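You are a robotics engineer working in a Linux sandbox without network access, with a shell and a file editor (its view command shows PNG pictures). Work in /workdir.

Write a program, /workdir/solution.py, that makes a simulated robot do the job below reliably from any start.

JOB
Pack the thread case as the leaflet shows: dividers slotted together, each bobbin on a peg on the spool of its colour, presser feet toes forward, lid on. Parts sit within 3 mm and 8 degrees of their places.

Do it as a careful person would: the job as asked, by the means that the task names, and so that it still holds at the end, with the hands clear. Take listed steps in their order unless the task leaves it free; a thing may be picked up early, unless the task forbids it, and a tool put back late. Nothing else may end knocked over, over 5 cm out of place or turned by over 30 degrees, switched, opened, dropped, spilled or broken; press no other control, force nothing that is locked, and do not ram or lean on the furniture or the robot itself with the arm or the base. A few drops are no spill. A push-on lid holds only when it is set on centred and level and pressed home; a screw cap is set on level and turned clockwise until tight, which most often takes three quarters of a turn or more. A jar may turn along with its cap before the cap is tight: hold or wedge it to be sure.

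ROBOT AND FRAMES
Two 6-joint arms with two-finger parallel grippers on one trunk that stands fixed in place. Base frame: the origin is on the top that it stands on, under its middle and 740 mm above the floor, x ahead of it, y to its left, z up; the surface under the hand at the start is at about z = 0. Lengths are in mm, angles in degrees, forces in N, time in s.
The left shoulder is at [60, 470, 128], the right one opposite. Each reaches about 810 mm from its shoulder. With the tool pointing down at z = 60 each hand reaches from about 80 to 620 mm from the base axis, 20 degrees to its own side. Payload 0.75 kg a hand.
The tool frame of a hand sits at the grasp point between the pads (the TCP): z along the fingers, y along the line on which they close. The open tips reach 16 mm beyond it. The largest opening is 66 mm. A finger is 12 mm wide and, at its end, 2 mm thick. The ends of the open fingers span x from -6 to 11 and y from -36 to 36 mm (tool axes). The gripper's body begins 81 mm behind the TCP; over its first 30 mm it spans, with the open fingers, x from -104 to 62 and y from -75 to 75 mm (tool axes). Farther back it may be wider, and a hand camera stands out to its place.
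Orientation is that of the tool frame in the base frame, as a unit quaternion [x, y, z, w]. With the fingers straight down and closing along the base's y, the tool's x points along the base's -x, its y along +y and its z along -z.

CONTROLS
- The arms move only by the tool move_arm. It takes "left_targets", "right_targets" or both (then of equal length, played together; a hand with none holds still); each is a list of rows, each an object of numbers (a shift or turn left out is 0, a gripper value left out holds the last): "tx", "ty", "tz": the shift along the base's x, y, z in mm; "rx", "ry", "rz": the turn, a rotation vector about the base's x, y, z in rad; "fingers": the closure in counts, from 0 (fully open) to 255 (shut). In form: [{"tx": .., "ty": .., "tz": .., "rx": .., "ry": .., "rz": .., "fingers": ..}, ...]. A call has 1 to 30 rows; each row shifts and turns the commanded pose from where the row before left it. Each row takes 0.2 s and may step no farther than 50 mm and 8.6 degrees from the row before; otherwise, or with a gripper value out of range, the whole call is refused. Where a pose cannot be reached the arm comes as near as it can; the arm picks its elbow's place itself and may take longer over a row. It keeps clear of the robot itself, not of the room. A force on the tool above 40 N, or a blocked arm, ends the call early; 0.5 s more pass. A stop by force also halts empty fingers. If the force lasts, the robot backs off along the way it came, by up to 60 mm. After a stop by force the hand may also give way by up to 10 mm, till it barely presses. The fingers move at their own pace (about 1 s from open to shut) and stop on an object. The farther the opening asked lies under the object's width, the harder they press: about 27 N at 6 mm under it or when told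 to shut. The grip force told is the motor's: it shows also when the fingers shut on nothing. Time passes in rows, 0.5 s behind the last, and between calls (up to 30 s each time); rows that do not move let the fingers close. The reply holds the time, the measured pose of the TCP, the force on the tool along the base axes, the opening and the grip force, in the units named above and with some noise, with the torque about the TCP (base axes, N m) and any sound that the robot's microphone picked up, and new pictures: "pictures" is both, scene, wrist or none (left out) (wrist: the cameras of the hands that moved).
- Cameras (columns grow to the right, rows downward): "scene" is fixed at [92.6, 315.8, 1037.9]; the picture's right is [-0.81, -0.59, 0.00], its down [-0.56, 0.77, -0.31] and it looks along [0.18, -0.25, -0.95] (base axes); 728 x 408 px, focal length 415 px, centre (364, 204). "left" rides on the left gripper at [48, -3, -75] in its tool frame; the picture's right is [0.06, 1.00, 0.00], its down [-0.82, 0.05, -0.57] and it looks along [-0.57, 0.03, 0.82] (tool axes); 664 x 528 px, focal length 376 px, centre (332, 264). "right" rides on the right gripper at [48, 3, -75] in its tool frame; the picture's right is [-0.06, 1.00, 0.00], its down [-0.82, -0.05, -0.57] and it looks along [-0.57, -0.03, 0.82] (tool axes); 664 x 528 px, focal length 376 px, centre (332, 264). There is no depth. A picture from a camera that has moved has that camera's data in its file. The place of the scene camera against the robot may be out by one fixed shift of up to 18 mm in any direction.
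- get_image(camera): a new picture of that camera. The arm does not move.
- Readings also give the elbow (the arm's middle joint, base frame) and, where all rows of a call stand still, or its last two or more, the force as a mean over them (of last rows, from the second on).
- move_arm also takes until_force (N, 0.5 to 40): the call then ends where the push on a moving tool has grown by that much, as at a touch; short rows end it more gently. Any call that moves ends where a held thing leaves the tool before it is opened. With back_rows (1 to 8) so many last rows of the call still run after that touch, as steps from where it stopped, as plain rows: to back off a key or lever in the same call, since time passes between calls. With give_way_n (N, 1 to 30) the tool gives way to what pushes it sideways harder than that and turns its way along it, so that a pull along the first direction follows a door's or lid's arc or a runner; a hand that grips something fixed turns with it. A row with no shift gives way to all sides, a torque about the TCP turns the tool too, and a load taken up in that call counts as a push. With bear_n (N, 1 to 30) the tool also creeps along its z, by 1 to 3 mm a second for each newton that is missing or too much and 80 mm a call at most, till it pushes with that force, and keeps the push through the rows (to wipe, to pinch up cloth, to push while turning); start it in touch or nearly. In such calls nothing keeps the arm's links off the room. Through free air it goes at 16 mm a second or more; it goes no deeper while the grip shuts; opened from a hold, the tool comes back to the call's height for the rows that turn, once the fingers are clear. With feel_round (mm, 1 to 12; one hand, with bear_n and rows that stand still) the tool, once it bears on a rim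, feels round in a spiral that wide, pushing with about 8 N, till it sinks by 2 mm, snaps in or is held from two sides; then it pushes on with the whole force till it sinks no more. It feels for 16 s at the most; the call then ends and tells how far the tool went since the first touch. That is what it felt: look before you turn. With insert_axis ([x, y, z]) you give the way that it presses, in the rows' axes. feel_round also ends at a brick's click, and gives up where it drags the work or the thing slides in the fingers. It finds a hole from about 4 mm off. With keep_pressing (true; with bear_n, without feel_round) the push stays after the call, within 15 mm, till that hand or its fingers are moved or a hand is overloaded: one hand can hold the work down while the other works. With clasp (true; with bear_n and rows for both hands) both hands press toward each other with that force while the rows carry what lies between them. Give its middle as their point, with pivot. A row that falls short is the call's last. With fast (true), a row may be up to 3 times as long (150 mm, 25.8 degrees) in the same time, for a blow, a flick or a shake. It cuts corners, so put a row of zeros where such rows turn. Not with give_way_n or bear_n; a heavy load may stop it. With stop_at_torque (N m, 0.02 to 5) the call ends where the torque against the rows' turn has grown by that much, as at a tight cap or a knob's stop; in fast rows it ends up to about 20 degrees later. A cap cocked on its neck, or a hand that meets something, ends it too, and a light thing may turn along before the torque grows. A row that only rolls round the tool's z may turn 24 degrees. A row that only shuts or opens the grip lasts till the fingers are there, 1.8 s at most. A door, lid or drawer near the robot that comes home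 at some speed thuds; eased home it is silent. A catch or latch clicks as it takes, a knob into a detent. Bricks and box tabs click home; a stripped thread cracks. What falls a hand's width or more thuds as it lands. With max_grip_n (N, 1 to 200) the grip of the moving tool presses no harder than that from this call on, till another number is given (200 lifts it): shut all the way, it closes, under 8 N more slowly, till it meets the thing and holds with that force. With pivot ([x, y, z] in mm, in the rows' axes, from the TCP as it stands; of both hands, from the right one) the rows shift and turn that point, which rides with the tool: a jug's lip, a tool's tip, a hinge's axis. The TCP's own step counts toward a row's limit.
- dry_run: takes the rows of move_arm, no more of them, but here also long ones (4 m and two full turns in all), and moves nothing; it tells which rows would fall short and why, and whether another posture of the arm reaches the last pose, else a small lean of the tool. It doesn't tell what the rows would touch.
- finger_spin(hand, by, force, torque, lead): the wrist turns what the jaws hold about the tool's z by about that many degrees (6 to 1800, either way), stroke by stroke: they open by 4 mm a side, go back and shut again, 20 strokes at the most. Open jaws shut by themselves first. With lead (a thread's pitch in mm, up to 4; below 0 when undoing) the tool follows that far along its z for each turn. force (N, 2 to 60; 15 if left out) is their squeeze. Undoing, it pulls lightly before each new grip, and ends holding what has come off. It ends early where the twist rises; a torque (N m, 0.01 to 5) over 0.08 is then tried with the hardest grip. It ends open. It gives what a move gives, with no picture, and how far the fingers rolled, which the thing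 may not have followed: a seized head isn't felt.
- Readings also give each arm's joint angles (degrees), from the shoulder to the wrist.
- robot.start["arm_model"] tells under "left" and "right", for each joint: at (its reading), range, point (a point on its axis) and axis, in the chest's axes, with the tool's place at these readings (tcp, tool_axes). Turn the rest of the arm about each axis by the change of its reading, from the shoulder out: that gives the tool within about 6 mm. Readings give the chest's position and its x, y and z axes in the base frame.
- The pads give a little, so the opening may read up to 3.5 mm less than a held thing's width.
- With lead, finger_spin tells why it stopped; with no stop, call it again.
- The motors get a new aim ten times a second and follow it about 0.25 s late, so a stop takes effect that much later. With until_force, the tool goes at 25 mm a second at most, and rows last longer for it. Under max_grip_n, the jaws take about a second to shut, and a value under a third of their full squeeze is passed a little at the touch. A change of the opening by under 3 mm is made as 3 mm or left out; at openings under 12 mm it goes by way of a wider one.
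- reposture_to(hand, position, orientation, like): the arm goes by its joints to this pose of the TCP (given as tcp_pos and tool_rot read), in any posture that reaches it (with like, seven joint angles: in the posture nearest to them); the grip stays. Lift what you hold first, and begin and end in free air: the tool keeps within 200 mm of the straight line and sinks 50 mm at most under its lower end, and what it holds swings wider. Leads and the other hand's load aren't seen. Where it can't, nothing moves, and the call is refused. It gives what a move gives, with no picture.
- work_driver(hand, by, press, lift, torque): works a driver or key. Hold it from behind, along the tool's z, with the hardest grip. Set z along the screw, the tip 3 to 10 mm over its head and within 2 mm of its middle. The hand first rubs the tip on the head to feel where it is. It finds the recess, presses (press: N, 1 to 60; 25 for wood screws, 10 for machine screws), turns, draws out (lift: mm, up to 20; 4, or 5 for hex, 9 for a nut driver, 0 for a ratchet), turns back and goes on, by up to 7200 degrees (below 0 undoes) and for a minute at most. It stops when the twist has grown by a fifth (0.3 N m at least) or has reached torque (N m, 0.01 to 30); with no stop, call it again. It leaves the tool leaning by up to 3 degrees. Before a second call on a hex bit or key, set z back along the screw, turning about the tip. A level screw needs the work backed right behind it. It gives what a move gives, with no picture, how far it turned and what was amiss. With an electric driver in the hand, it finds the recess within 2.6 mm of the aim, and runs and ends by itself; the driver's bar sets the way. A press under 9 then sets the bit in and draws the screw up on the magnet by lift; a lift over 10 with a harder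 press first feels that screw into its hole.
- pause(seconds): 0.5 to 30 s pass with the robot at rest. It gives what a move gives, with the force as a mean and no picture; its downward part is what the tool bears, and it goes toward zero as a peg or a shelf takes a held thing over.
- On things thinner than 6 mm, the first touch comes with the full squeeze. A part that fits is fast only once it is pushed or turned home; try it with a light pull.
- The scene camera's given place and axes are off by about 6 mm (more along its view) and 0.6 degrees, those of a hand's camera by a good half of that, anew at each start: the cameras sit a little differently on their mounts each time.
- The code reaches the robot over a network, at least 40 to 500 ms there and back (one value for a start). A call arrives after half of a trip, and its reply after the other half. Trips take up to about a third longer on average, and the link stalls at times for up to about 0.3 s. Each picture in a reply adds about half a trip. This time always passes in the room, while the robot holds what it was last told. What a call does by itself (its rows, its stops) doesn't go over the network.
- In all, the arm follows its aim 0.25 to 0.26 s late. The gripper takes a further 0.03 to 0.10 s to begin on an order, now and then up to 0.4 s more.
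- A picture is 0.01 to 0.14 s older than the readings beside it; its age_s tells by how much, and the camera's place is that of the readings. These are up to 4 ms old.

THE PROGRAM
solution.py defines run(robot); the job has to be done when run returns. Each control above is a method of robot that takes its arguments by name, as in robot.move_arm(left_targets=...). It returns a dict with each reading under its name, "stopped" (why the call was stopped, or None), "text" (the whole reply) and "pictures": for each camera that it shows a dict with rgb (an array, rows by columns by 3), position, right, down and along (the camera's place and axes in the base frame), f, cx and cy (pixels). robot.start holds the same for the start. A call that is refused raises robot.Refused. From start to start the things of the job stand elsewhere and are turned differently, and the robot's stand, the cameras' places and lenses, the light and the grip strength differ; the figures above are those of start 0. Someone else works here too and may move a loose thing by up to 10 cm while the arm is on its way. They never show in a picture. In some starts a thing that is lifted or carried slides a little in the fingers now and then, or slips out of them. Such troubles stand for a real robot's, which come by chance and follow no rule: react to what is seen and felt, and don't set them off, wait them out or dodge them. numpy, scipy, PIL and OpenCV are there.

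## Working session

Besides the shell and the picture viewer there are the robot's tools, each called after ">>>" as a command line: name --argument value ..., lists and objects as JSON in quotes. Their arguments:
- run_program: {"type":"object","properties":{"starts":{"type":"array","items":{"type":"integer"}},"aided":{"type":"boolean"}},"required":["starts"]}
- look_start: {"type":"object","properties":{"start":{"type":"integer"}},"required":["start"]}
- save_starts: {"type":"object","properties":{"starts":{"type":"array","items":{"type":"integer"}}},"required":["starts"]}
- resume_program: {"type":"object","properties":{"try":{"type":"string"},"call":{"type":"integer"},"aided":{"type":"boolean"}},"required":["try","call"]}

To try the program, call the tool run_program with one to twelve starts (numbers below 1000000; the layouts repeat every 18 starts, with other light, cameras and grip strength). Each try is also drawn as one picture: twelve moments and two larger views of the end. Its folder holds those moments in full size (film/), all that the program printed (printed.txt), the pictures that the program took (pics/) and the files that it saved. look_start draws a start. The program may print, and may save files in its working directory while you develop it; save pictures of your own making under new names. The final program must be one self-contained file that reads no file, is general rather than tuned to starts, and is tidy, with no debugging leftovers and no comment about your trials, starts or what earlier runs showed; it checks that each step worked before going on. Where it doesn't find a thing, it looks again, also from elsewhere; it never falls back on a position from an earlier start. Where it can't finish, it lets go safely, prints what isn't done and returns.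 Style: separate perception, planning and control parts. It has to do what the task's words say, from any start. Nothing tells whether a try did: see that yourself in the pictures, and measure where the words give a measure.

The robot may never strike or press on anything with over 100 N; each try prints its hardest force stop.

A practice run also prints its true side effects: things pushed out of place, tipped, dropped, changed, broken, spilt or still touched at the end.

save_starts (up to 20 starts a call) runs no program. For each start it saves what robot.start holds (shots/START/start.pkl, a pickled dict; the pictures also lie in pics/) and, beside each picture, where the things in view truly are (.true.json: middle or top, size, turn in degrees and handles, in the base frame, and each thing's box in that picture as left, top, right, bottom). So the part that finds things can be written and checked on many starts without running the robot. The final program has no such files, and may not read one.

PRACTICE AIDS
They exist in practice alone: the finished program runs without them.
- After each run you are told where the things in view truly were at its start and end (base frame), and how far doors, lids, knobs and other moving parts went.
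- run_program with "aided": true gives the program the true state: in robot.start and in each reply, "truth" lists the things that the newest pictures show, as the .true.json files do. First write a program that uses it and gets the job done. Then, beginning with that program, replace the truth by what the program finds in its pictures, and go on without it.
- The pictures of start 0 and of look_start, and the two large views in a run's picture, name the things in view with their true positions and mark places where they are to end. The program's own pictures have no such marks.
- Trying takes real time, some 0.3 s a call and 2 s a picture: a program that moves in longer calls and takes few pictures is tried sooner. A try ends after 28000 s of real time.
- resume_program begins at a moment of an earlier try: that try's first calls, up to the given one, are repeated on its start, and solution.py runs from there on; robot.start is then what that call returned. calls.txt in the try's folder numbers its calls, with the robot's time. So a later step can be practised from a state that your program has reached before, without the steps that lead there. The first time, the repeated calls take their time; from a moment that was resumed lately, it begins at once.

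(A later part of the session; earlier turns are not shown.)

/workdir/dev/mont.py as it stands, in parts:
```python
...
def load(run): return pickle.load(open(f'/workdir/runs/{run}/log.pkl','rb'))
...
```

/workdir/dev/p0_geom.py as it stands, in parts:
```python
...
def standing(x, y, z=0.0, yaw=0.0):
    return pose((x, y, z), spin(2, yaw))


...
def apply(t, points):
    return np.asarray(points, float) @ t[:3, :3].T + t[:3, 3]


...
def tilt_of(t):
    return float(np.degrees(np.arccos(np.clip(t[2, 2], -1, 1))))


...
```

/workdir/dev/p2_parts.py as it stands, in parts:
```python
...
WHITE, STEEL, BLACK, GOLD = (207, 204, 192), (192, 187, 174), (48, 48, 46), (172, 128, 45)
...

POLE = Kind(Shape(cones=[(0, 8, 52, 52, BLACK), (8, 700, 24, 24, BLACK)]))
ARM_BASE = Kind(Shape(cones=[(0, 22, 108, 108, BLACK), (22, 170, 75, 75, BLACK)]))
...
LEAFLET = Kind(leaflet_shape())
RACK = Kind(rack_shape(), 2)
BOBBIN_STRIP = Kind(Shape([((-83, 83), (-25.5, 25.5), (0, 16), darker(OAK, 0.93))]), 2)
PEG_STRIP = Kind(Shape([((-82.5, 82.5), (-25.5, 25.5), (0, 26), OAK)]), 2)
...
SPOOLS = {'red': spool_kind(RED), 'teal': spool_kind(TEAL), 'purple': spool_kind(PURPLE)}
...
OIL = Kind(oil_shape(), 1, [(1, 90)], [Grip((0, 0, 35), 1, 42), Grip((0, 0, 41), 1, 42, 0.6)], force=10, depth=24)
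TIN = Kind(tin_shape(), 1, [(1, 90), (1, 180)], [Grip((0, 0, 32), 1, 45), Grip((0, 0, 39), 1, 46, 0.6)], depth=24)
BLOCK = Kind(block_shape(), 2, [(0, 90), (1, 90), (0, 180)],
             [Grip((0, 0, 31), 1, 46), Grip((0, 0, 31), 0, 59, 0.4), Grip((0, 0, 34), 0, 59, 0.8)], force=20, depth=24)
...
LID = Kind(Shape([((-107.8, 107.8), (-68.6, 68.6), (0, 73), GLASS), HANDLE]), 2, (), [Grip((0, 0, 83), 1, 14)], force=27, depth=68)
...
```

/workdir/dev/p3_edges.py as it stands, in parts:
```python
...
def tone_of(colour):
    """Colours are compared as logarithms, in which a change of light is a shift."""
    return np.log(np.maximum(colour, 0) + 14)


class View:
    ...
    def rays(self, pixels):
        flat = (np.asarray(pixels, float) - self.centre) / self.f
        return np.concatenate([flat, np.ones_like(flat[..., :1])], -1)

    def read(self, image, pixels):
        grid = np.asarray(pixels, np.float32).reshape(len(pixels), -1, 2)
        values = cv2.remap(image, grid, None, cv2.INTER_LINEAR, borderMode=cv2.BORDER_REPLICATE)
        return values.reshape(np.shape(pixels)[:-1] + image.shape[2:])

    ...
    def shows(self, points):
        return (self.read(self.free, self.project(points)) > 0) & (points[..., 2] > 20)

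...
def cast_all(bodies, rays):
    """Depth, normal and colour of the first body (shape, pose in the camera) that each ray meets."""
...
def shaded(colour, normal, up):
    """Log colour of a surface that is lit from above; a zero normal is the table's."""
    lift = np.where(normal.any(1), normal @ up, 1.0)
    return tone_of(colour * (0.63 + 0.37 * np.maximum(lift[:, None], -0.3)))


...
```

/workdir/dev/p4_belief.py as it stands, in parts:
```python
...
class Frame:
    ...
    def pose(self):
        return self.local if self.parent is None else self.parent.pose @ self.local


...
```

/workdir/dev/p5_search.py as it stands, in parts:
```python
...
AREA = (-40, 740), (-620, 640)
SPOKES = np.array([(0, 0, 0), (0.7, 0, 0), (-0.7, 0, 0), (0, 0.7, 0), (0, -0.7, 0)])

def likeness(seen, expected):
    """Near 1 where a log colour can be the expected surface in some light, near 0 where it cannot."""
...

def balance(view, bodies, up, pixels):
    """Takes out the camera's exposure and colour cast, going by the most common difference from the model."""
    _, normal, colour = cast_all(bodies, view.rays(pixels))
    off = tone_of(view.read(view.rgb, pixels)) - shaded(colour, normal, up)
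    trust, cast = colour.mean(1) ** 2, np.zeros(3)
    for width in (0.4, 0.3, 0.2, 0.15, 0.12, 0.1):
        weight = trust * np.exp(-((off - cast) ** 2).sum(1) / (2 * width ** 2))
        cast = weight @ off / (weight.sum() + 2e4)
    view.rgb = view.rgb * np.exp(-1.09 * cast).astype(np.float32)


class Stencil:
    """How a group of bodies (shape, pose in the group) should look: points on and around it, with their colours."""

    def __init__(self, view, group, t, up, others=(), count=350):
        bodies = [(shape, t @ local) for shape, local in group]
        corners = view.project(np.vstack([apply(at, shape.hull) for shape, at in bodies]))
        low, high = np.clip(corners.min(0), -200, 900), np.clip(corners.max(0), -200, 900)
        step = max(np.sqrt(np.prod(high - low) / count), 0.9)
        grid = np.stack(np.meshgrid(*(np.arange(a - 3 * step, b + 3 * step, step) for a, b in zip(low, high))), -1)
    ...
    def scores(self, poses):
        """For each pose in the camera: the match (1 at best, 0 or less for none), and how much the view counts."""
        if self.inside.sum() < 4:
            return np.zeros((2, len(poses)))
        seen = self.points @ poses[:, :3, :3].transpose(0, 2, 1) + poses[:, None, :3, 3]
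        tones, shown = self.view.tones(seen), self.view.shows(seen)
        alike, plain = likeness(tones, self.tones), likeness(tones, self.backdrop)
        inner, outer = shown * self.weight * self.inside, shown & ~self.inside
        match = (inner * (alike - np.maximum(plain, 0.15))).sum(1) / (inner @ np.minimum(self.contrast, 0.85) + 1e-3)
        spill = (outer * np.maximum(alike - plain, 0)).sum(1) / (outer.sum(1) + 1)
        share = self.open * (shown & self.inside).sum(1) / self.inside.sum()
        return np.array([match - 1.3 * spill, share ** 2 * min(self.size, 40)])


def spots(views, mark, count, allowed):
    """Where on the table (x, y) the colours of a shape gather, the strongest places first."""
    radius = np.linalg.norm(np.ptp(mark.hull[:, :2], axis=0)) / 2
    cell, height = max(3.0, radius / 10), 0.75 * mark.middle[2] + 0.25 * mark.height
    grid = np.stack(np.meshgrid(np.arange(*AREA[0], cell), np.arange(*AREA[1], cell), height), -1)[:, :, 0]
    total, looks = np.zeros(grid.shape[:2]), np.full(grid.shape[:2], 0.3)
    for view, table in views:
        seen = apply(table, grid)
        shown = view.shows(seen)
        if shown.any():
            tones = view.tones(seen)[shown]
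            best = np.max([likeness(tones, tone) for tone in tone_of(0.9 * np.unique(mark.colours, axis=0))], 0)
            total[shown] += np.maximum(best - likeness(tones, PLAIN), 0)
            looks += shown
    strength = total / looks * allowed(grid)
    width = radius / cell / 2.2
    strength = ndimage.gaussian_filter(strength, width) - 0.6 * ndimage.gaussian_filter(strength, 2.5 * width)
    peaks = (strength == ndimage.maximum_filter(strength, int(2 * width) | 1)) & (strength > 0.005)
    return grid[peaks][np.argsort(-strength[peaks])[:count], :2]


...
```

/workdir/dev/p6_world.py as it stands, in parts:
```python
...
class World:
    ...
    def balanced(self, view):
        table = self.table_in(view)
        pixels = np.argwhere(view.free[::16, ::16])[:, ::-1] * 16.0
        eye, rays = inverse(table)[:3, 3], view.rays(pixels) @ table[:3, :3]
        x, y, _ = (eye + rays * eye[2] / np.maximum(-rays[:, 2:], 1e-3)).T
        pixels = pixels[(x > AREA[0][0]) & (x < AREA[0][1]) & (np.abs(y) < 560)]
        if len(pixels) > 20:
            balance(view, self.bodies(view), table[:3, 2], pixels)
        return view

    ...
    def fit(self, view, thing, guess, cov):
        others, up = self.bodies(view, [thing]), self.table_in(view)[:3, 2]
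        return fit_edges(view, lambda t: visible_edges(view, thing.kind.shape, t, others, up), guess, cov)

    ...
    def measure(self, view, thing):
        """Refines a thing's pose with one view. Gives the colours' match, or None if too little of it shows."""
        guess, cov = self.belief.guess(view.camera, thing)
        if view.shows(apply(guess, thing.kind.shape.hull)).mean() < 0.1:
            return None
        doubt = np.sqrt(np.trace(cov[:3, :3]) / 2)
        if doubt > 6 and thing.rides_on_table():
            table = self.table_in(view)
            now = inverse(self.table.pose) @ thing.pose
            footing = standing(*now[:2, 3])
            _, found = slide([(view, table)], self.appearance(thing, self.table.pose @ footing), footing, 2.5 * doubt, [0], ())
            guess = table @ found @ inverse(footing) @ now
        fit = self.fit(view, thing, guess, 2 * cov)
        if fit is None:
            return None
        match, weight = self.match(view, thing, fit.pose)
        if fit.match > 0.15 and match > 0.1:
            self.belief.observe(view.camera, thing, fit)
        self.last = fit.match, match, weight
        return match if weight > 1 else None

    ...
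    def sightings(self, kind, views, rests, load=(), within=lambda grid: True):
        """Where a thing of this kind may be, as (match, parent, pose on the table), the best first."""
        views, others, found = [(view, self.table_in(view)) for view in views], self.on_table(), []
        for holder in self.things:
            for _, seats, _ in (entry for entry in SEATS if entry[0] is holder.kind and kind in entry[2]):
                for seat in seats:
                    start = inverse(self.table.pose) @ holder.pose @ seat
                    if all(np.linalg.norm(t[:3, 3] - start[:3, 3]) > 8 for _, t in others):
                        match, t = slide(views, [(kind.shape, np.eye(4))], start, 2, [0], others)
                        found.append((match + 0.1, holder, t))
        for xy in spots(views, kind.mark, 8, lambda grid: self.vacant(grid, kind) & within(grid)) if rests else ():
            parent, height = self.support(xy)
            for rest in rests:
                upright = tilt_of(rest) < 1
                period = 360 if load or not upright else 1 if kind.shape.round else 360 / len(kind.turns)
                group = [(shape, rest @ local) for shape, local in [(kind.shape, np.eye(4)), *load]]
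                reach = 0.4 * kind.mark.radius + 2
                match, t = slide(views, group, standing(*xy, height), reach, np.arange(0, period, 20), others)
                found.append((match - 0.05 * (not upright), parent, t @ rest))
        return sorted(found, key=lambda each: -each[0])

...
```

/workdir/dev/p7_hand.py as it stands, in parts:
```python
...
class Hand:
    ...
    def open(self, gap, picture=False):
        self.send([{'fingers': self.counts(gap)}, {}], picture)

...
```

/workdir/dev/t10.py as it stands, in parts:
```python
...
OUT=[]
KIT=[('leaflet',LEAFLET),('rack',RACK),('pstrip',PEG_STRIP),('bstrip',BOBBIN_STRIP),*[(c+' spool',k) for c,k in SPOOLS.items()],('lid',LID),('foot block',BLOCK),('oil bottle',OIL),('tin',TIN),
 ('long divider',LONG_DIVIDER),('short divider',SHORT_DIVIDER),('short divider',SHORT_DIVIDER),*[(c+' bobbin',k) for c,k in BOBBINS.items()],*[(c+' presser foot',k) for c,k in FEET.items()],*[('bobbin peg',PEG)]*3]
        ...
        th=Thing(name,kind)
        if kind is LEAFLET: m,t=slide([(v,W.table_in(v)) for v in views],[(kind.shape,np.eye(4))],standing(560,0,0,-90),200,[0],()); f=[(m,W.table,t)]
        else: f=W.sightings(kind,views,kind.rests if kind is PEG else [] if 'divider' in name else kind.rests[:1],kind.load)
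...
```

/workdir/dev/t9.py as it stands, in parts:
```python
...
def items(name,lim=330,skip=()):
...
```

View /workdir/v/a.png

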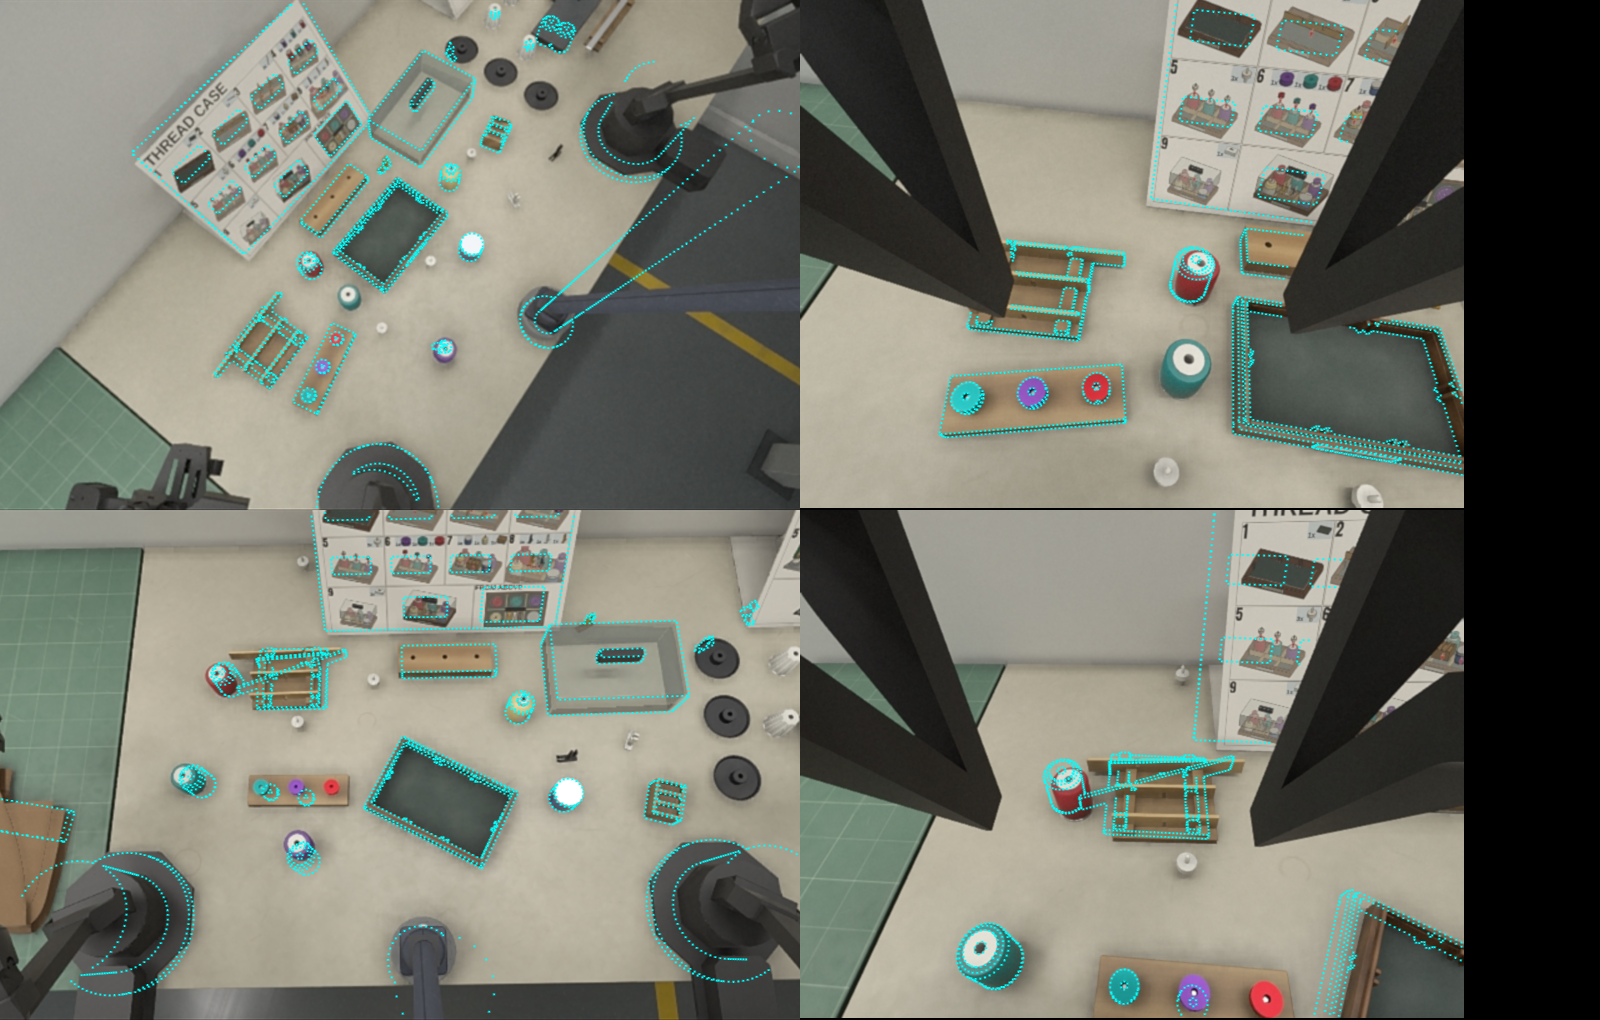

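```bash
cd /workdir/dev; python - <<'E'
s=open('p5_search.py').read()
a=s.index('def balance'); b=s.index('class Stencil')
s=s[:a]+'''def balance(view, bodies, up, pixels):
    """Takes out exposure, colour cast and uneven light, going by the most common difference from the model."""
    _, normal, colour = cast_all(bodies, view.rays(pixels))
    off = tone_of(view.read(view.rgb, pixels)) - shaded(colour, normal, up)
    trust, cast = (colour.mean(1) / 150) ** 2, np.zeros(3)
    for width in (0.4, 0.3, 0.2, 0.15, 0.12, 0.1):
        weight = trust * np.exp(-((off - cast) ** 2).sum(1) / (2 * width ** 2))
        cast = weight @ off / (weight.sum() + 1)
    off -= cast
    weight = ~normal.any(1) * np.exp(-(off.mean(1) / 0.25) ** 2 - (off.std(1) / 0.04) ** 2)
    field = np.zeros((*view.free[::BALANCE_GRID, ::BALANCE_GRID].shape, 4), np.float32)
    field[tuple((pixels[:, ::-1] / BALANCE_GRID).astype(int).T)] = weight[:, None] * np.c_[off, np.ones(len(off))]
    field = cv2.GaussianBlur(field, (0, 0), 3.5)
    field = cv2.resize(field[..., :3] / (field[..., 3:] + 0.05), view.free.shape[::-1])
    view.rgb = view.rgb * np.exp(-1.09 * (cast + field)).astype(np.float32)


'''+s[b:]
s=s.replace("SPOKES =","BALANCE_GRID = 12\nSPOKES =")
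a=s.index('        alike, plain ='); b=s.index('def spots')
s=s[:a]+'''        alike, plain = likeness(tones, self.tones), likeness(tones, self.backdrop)
        inner, outer = shown * self.weight * self.inside, shown * self.weight * ~self.inside
        match = (inner * (alike - np.maximum(plain, 0.15))).sum(1) / (inner @ np.minimum(self.contrast, 0.85) + 1e-3)
        spill = (outer * np.maximum(alike - plain, 0)).sum(1) / (outer @ self.contrast + 1e-3)
        share = self.open * (shown & self.inside).sum(1) / self.inside.sum()
        return np.array([match - 1.2 * spill, share ** 2 * min(self.size, 40)])


'''+s[b:]
a=s.index('    width = radius / cell / 2.2')
s=s[:a]+'''    strength = ndimage.gaussian_filter(strength, radius / cell / 2.5)
    around = [np.roll(strength, np.round(1.5 * radius / cell * np.array([np.cos(a), np.sin(a)])).astype(int), (0, 1))
              for a in np.arange(8) * np.pi / 4]
    peaks = (strength == ndimage.maximum_filter(strength, int(radius / cell) | 1)) & (strength > 0.01)
    strength = strength - np.sort(around, 0)[-3:].mean(0)
    return grid[peaks][np.argsort(-strength[peaks])[:count], :2]


def slide(view, table, group, start, reach, yaws, others):
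    """The best match of a group in a view, shifted from a pose on the table and turned near one of the yaws.

    Gives the match, how much the view counts, and the pose.
    """
    radius = max(np.linalg.norm(apply(local, shape.hull)[:, :2], axis=1).max() for shape, local in group)
    others = [(shape, table @ t) for shape, t in others]

    def refine(t, rounds, count, among):
        stencil = Stencil(view, group, table @ t, table[:3, 2], among, count)
        for span, ticks, turn in rounds:
            shifts = np.linspace(-span, span, ticks)
            poses = t @ np.array([standing(x, y, 0, yaw) for yaw in np.unique([-turn, 0, turn]) for x in shifts for y in shifts])
            match, weight = stencil.scores(table @ poses)
            best = np.argmax((match + 0.2) * (weight / (weight.max() + 1e-6)) ** 0.25)
            t = poses[best]
        return match[best], weight[best], t

    fine = np.clip(radius / 6, 2.5, 14)
    turn = 0 if len(group) == 1 and group[0][0].round and tilt_of(group[0][1]) < 1 else 7
    coarse = [(reach, int(reach / fine) * 2 + 3, 0), (fine / 2, 3, turn)]
    found = sorted((refine(start @ standing(0, 0, 0, yaw), coarse, 80 + 2 * radius, ()) for yaw in yaws), key=lambda each: -each[0])
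    found = [refine(t, [(fine / share, 3, turn * 2 / share) for share in (2, 3, 5)], 400, ())[2] for _, _, t in found[:3]]
    return max((refine(t, [(fine / 8, 3, turn / 4)], 400, others) for t in found), key=lambda each: each[0])


def sight(views, group, start, reach, yaws, others):
    """Slides a group in the views that show the place best. Gives their common match, and the pose in the best one."""
    shape, local = group[0]
    middle = apply(start @ local, shape.middle)
    worth = [view.shows(apply(table, middle + (shape.radius + 5) * SPOKES)).mean() ** 3 * view.f / np.linalg.norm(apply(table, middle))
             for view, table in views]
    views = [views[i] for i in np.argsort(worth)[::-1][:4] if worth[i] > 0.02]
    if not views:
        return -1, start
    found = [slide(*views[0], group, start, reach, yaws, others)]
    if found[0][0] > 0 or found[0][1] < 3:
        found += [slide(*view, group, found[0][2], 6, [0], others) for view in views[1:]]
    return sum(match * weight for match, weight, _ in found) / (sum(weight for _, weight, _ in found) + 3), found[0][2]
'''
open('p5_search.py','w').write(s)
s=open('p6_world.py').read()
s=s.replace("view.free[::16, ::16])[:, ::-1] * 16.0","view.free[::BALANCE_GRID, ::BALANCE_GRID])[:, ::-1] * float(BALANCE_GRID)")
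s=s.replace("_, found = slide([(view, table)], self","found = slide(view, table, self").replace("2.5 * doubt, [0], ())","2.5 * doubt, [0], ())[2]")
s=s.replace("match, t = slide(views","match, t = sight(views")
s=s.replace('''        if view.shows(apply(guess, thing.kind.shape.hull)).mean() < 0.1:
            return None
        doubt = np.sqrt(np.trace(cov[:3, :3]) / 2)
''','''        doubt = np.sqrt(np.trace(cov[:3, :3]) / 2)
        if view.shows(apply(guess, thing.kind.shape.hull)).mean() < np.clip(doubt / 8, 0.1, 0.6):
            return None
''')
s=s.replace("if fit.match > 0.15 and match > 0.1:","if fit.match > 0.15 and match > np.clip(doubt / 25, 0.1, 0.3):")
s=s.replace("kind.mark, 8,","kind.mark, 10,")
open('p6_world.py','w').write(s)
s=open('p2_parts.py').read()
s=s.replace("(8, 700, 24, 24, BLACK)","(8, 400, 24, 24, BLACK)")
open('p2_parts.py','w').write(s)
s=open('t10.py').read()
s=s.replace("m,t=slide(","m,t=sight(")
s=s.replace("[('leaflet',LEAFLET),('rack',RACK),('pstrip',PEG_STRIP),('bstrip',BOBBIN_STRIP),*[(c+' spool',k) for c,k in SPOOLS.items()],('lid',LID),('foot block',BLOCK),('oil bottle',OIL),('tin',TIN),",
"[*[(c+' spool',k) for c,k in SPOOLS.items()],('foot block',BLOCK),('oil bottle',OIL),('tin',TIN),('rack',RACK),('pstrip',PEG_STRIP),('bstrip',BOBBIN_STRIP),('lid',LID),('leaflet',LEAFLET),")
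open('t10.py','w').write(s)
E
cat > par.sh <<'E'
#!/bin/bash
# par.sh script a b : runs script with two argument lists in parallel
export OMP_NUM_THREADS=1 OPENBLAS_NUM_THREADS=1
python $1 $2 > /tmp/o1 2>&1 &
python $1 $3 > /tmp/o2 2>&1; wait; cat /tmp/o1 /tmp/o2
E
chmod +x par.sh; ./par.sh t10.py "0 1 2 3" "4 5 6"
```

```text
007_start0 0.77/0.42 [0.34 0.78] [0 0] [0.33 0.77] [0.47 0.78]
   red s 61/12 e5, teal s 54/9 e1, purple s 45/4 e6, foot block 77/31 e1, oil bottle 61/0 @328,-139, tin 44/-7 @203,-32, rack 76/6 @402,370, pstrip 71/51 @499,47, bstrip 55/0 @293,332, lid 31/12 @475,-236, leaflet 29/0 @656,36, long d 71/9 e2, short d -9/-10 e21, short d 5/-8 e21, red b 60/0 e2, teal b 38/0 e3, purple b 52/0 e2, gold foot 50/3 e2, white foot 24/16 e2, black foot 40/31 @176,-326, b peg 49/43 e1, b peg 43/39 e2, b peg 38/26 e1 t=36
008_start1 0.76/0.47 [0 0] [0 0] [0 0] [0 0]
   red s 35/1 e19, teal s 35/4 e5, purple s 58/-1 e5, foot block 71/33 e4, oil bottle 57/0 @241,-308, tin 32/-6 @323,-149, rack 76/32 @475,230, pstrip 75/51 @492,-46, bstrip 53/20 @156,164, lid 37/32 @-51,-253, leaflet 30/0 @625,-45, long d 79/-34 e6, short d 60/24 e5, short d 24/0 e5, red b 66/0 e7, teal b 37/0 e6, purple b 52/0 e6, gold foot 37/-3 e4, white foot 23/1 e3, black foot 48/37 @406,-49, b peg 53/34 e3, b peg 34/34 e5, b peg 33/33 e5 t=38
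008_start3 0.71/0.15 [0.36 0.69] [0.56 0.58] [0.45 0.77] [0.51 0.66]
   red s 58/9 e3, teal s 54/0 e1, purple s 58/1 e1, foot block 67/35 e2, oil bottle 60/-1 @194,-38, tin 43/-5 @196,55, rack 74/22 @477,331, pstrip 55/53 @495,62, bstrip 56/23 @148,244, lid 27/4 @479,-224, leaflet 37/0 @655,38, long d 74/38 e1, short d 0/-61 e1, short d -60/0 e1, red b 64/0 e1, teal b 40/0 e1, purple b 48/0 e1, gold foot 36/15 e1, white foot 11/6 e523, black foot 46/7 @263,-281, b peg 37/35 e1, b peg 34/33 e630, b peg 33/32 e721 t=41
008_start6 0.75/0.32 [0.3  0.58] [0 0] [0.4  0.71] [0 0]
   red s 48/5 e6, teal s 20/4 e2, purple s 52/3 e11, foot block 78/35 e4, oil bottle 47/-2 @289,-395, tin 63/-8 @149,-366, rack 81/38 @435,241, pstrip 72/53 @484,-51, bstrip 57/21 @259,251, lid 27/14 @550,-385, leaflet 27/0 @624,-48, long d 85/-52 e5, short d 90/-41 e5, short d -42/0 e20, red b 59/0 e2, teal b 37/2 e2, purple b 52/0 e1, gold foot 47/-5 e5, white foot 5/3 e896, black foot 46/13 @449,-284, b peg 42/39 e0, b peg 38/27 e356, b peg 69/21 e356 t=39
008_start10 0.75/0.33 [0 0] [0 0] [0 0] [0 0]
   red s 0/-2 e22, teal s 45/-1 e16, purple s 27/0 e21, foot block 76/31 e3, oil bottle 58/0 @401,-174, tin 45/-9 @246,-239, rack 69/30 @454,219, pstrip 70/51 @497,-52, bstrip 55/24 @246,207, lid 40/11 @466,-336, leaflet 39/0 @645,-48, long d 71/-23 e16, short d -49/-55 e31, short d -55/-57 e15, red b 54/-3 e15, teal b 31/12 e14, purple b 38/17 e18, gold foot 24/0 e5, white foot 21/6 e401, black foot 44/22 @315,-254, b peg 32/27 e213, b peg 33/27 e211, b peg 31/27 e211 t=37
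008_start11 0.73/0.21 [0 0] [0 0] [0 0] [0 0]
   red s 53/0 e3, teal s 56/0 e0, purple s 62/0 e3, foot block 79/37 e2, oil bottle 55/3 @298,-281, tin 35/-5 @16,-289, rack 78/19 @394,231, pstrip 74/50 @444,-49, bstrip 58/32 @184,202, lid 35/23 @187,-543, leaflet 29/0 @570,-68, long d 80/-37 e4, short d 84/68 e4, short d 62/0 e5, red b 67/0 e4, teal b 43/0 e3, purple b 60/1 e3, gold foot 51/0 e2, white foot 15/11 @127,-269, black foot 48/39 e2, b peg 35/34 e2, b peg 34/31 e659, b peg 28/27 e3 t=35
008_start13 0.75/0.34 [0 0] [0 0] [0 0] [0 0]
   red s 63/16 e2, teal s 60/0 e3, purple s 51/0 e2, foot block 79/35 e12, oil bottle 43/0 @116,-204, tin 24/-5 @352,-313, rack 80/15 @413,359, pstrip 76/53 @483,48, bstrip 59/4 @280,289, lid 24/8 @315,-639, leaflet -8/0 @629,60, long d 80/0 e1, short d 91/-12 e1, short d -12/0 e18, red b 64/0 e0, teal b 40/0 e1, purple b 56/-1 e1, gold foot 43/4 e11, white foot 11/9 e437, black foot 41/25 @301,-186, b peg 34/30 e2, b peg 30/28 e1, b peg 28/27 e11 t=42
```

```bash
cd /workdir/dev; ls p*.py; python - <<'E'
import pickle
st=pickle.load(open('../shots/0/start.pkl','rb')); print(st['arm_model']['left']['range'])
E
ls ../runs/008_start13 ../runs/008_start13/pics | head -24 | tr '\n' ' '; df -h /workdir | tail -1; cat p6_world.py | sed -n '95,175p'
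```

```text
p0_geom.py
p1_arm.py
p2_parts.py
p3_edges.py
p4_belief.py
p5_search.py
p6_world.py
p7_hand.py
plot.py
[[-175.0, 175.0], [-104.0, 70.0], [0.0, 0.0], [2.0, 178.0], [-175.0, 175.0], [-105.0, 126.0], [-175.0, 175.0]]
../runs/008_start13: calls.txt film film.png log.pkl pics printed.txt solution.py  ../runs/008_start13/pics: 000_left.json 000_left.png 000_right.json 000_right.png 000_scene.json 000_scene.png 009_scene.json 009_scene.png 010_left.json 010_left.png 011_left.json 011_left.png 013_left.json 013_left.png /dev/vda        252G  5.1G   77G   7% /
                ends = np.round(view.project(np.array([a, b]))).astype(int)
                cv2.line(view.free, *map(tuple, ends.tolist()), 0, int(width * view.f / a[2]))
        return self.balanced(view)

    def match(self, view, thing, t):
        """How well the colours agree with a thing at a pose in the camera, and how much the view counts."""
        others = self.bodies(view, [thing])
        stencil = Stencil(view, [(thing.kind.shape, np.eye(4))], t, self.table_in(view)[:3, 2], others, 700)
        return stencil.scores(t[None])[:, 0]

    def fit(self, view, thing, guess, cov):
        others, up = self.bodies(view, [thing]), self.table_in(view)[:3, 2]
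        return fit_edges(view, lambda t: visible_edges(view, thing.kind.shape, t, others, up), guess, cov)

    def on_table(self, but=()):
        """Shape and pose on the table of each thing; glass hides nothing."""
        base = inverse(self.table.pose)
        return [(thing.kind.shape, base @ thing.pose) for thing in self.things if thing not in but and thing.kind is not LID]

    def appearance(self, thing, footing):
        """The thing and what it carries, as bodies in a frame."""
        return [(other.kind.shape, inverse(footing) @ other.pose) for other in self.group_of(thing)]

    def measure(self, view, thing):
        """Refines a thing's pose with one view. Gives the colours' match, or None if too little of it shows."""
        guess, cov = self.belief.guess(view.camera, thing)
        doubt = np.sqrt(np.trace(cov[:3, :3]) / 2)
        if view.shows(apply(guess, thing.kind.shape.hull)).mean() < np.clip(doubt / 8, 0.1, 0.6):
            return None
        if doubt > 6 and thing.rides_on_table():
            table = self.table_in(view)
            now = inverse(self.table.pose) @ thing.pose
            footing = standing(*now[:2, 3])
            found = slide(view, table, self.appearance(thing, self.table.pose @ footing), footing, 2.5 * doubt, [0], ())[2]
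            guess = table @ found @ inverse(footing) @ now
        fit = self.fit(view, thing, guess, 2 * cov)
        if fit is None:
            return None
        match, weight = self.match(view, thing, fit.pose)
        if fit.match > 0.15 and match > np.clip(doubt / 25, 0.1, 0.3):
            self.belief.observe(view.camera, thing, fit)
        self.last = fit.match, match, weight
        return match if weight > 1 else None

    def support(self, xy):
        """The thing under a point of the table, and the height of its top there."""
        best = self.table, 0.0
        for thing in self.things:
            if thing.kind in (CASE, RACK, BOBBIN_STRIP, PEG_STRIP):
                t = inverse(thing.pose) @ self.table.pose
                height = 200 - thing.kind.shape.cast(apply(t, (*xy, 200)), -t[None, :3, 2])[0][0]
                best = (thing, height) if height > best[1] else best
        return best

    def vacant(self, grid, kind):
        """Which points of the table are not taken by a known thing."""
        free = np.ones(grid.shape[:2], bool)
        for thing in self.things:
            hull = thing.kind.shape.hull
            if thing.kind is not CASE or kind.shape.radius > 50:
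                local = apply(inverse(thing.pose) @ self.table.pose, grid)[..., :2]
                inside = (np.linalg.norm(local, axis=-1) < hull[:, 0].max() + 2 if thing.kind.shape.round
                          else ((local > hull[:, :2].min(0) - 2) & (local < hull[:, :2].max(0) + 2)).all(-1))
                free &= ~inside
        return free

    def sightings(self, kind, views, rests, load=(), within=lambda grid: True):
        """Where a thing of this kind may be, as (match, parent, pose on the table), the best first."""
        views, others, found = [(view, self.table_in(view)) for view in views], self.on_table(), []
        for holder in self.things:
            for _, seats, _ in (entry for entry in SEATS if entry[0] is holder.kind and kind in entry[2]):
                for seat in seats:
                    start = inverse(self.table.pose) @ holder.pose @ seat
                    if all(np.linalg.norm(t[:3, 3] - start[:3, 3]) > 8 for _, t in others):
                        match, t = sight(views, [(kind.shape, np.eye(4))], start, 2, [0], others)
                        found.append((match + 0.1, holder, t))
        for xy in spots(views, kind.mark, 10, lambda grid: self.vacant(grid, kind) & within(grid)) if rests else ():
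            parent, height = self.support(xy)
            for rest in rests:
                upright = tilt_of(rest) < 1
                period = 360 if load or not upright else 1 if kind.shape.round else 360 / len(kind.turns)
```

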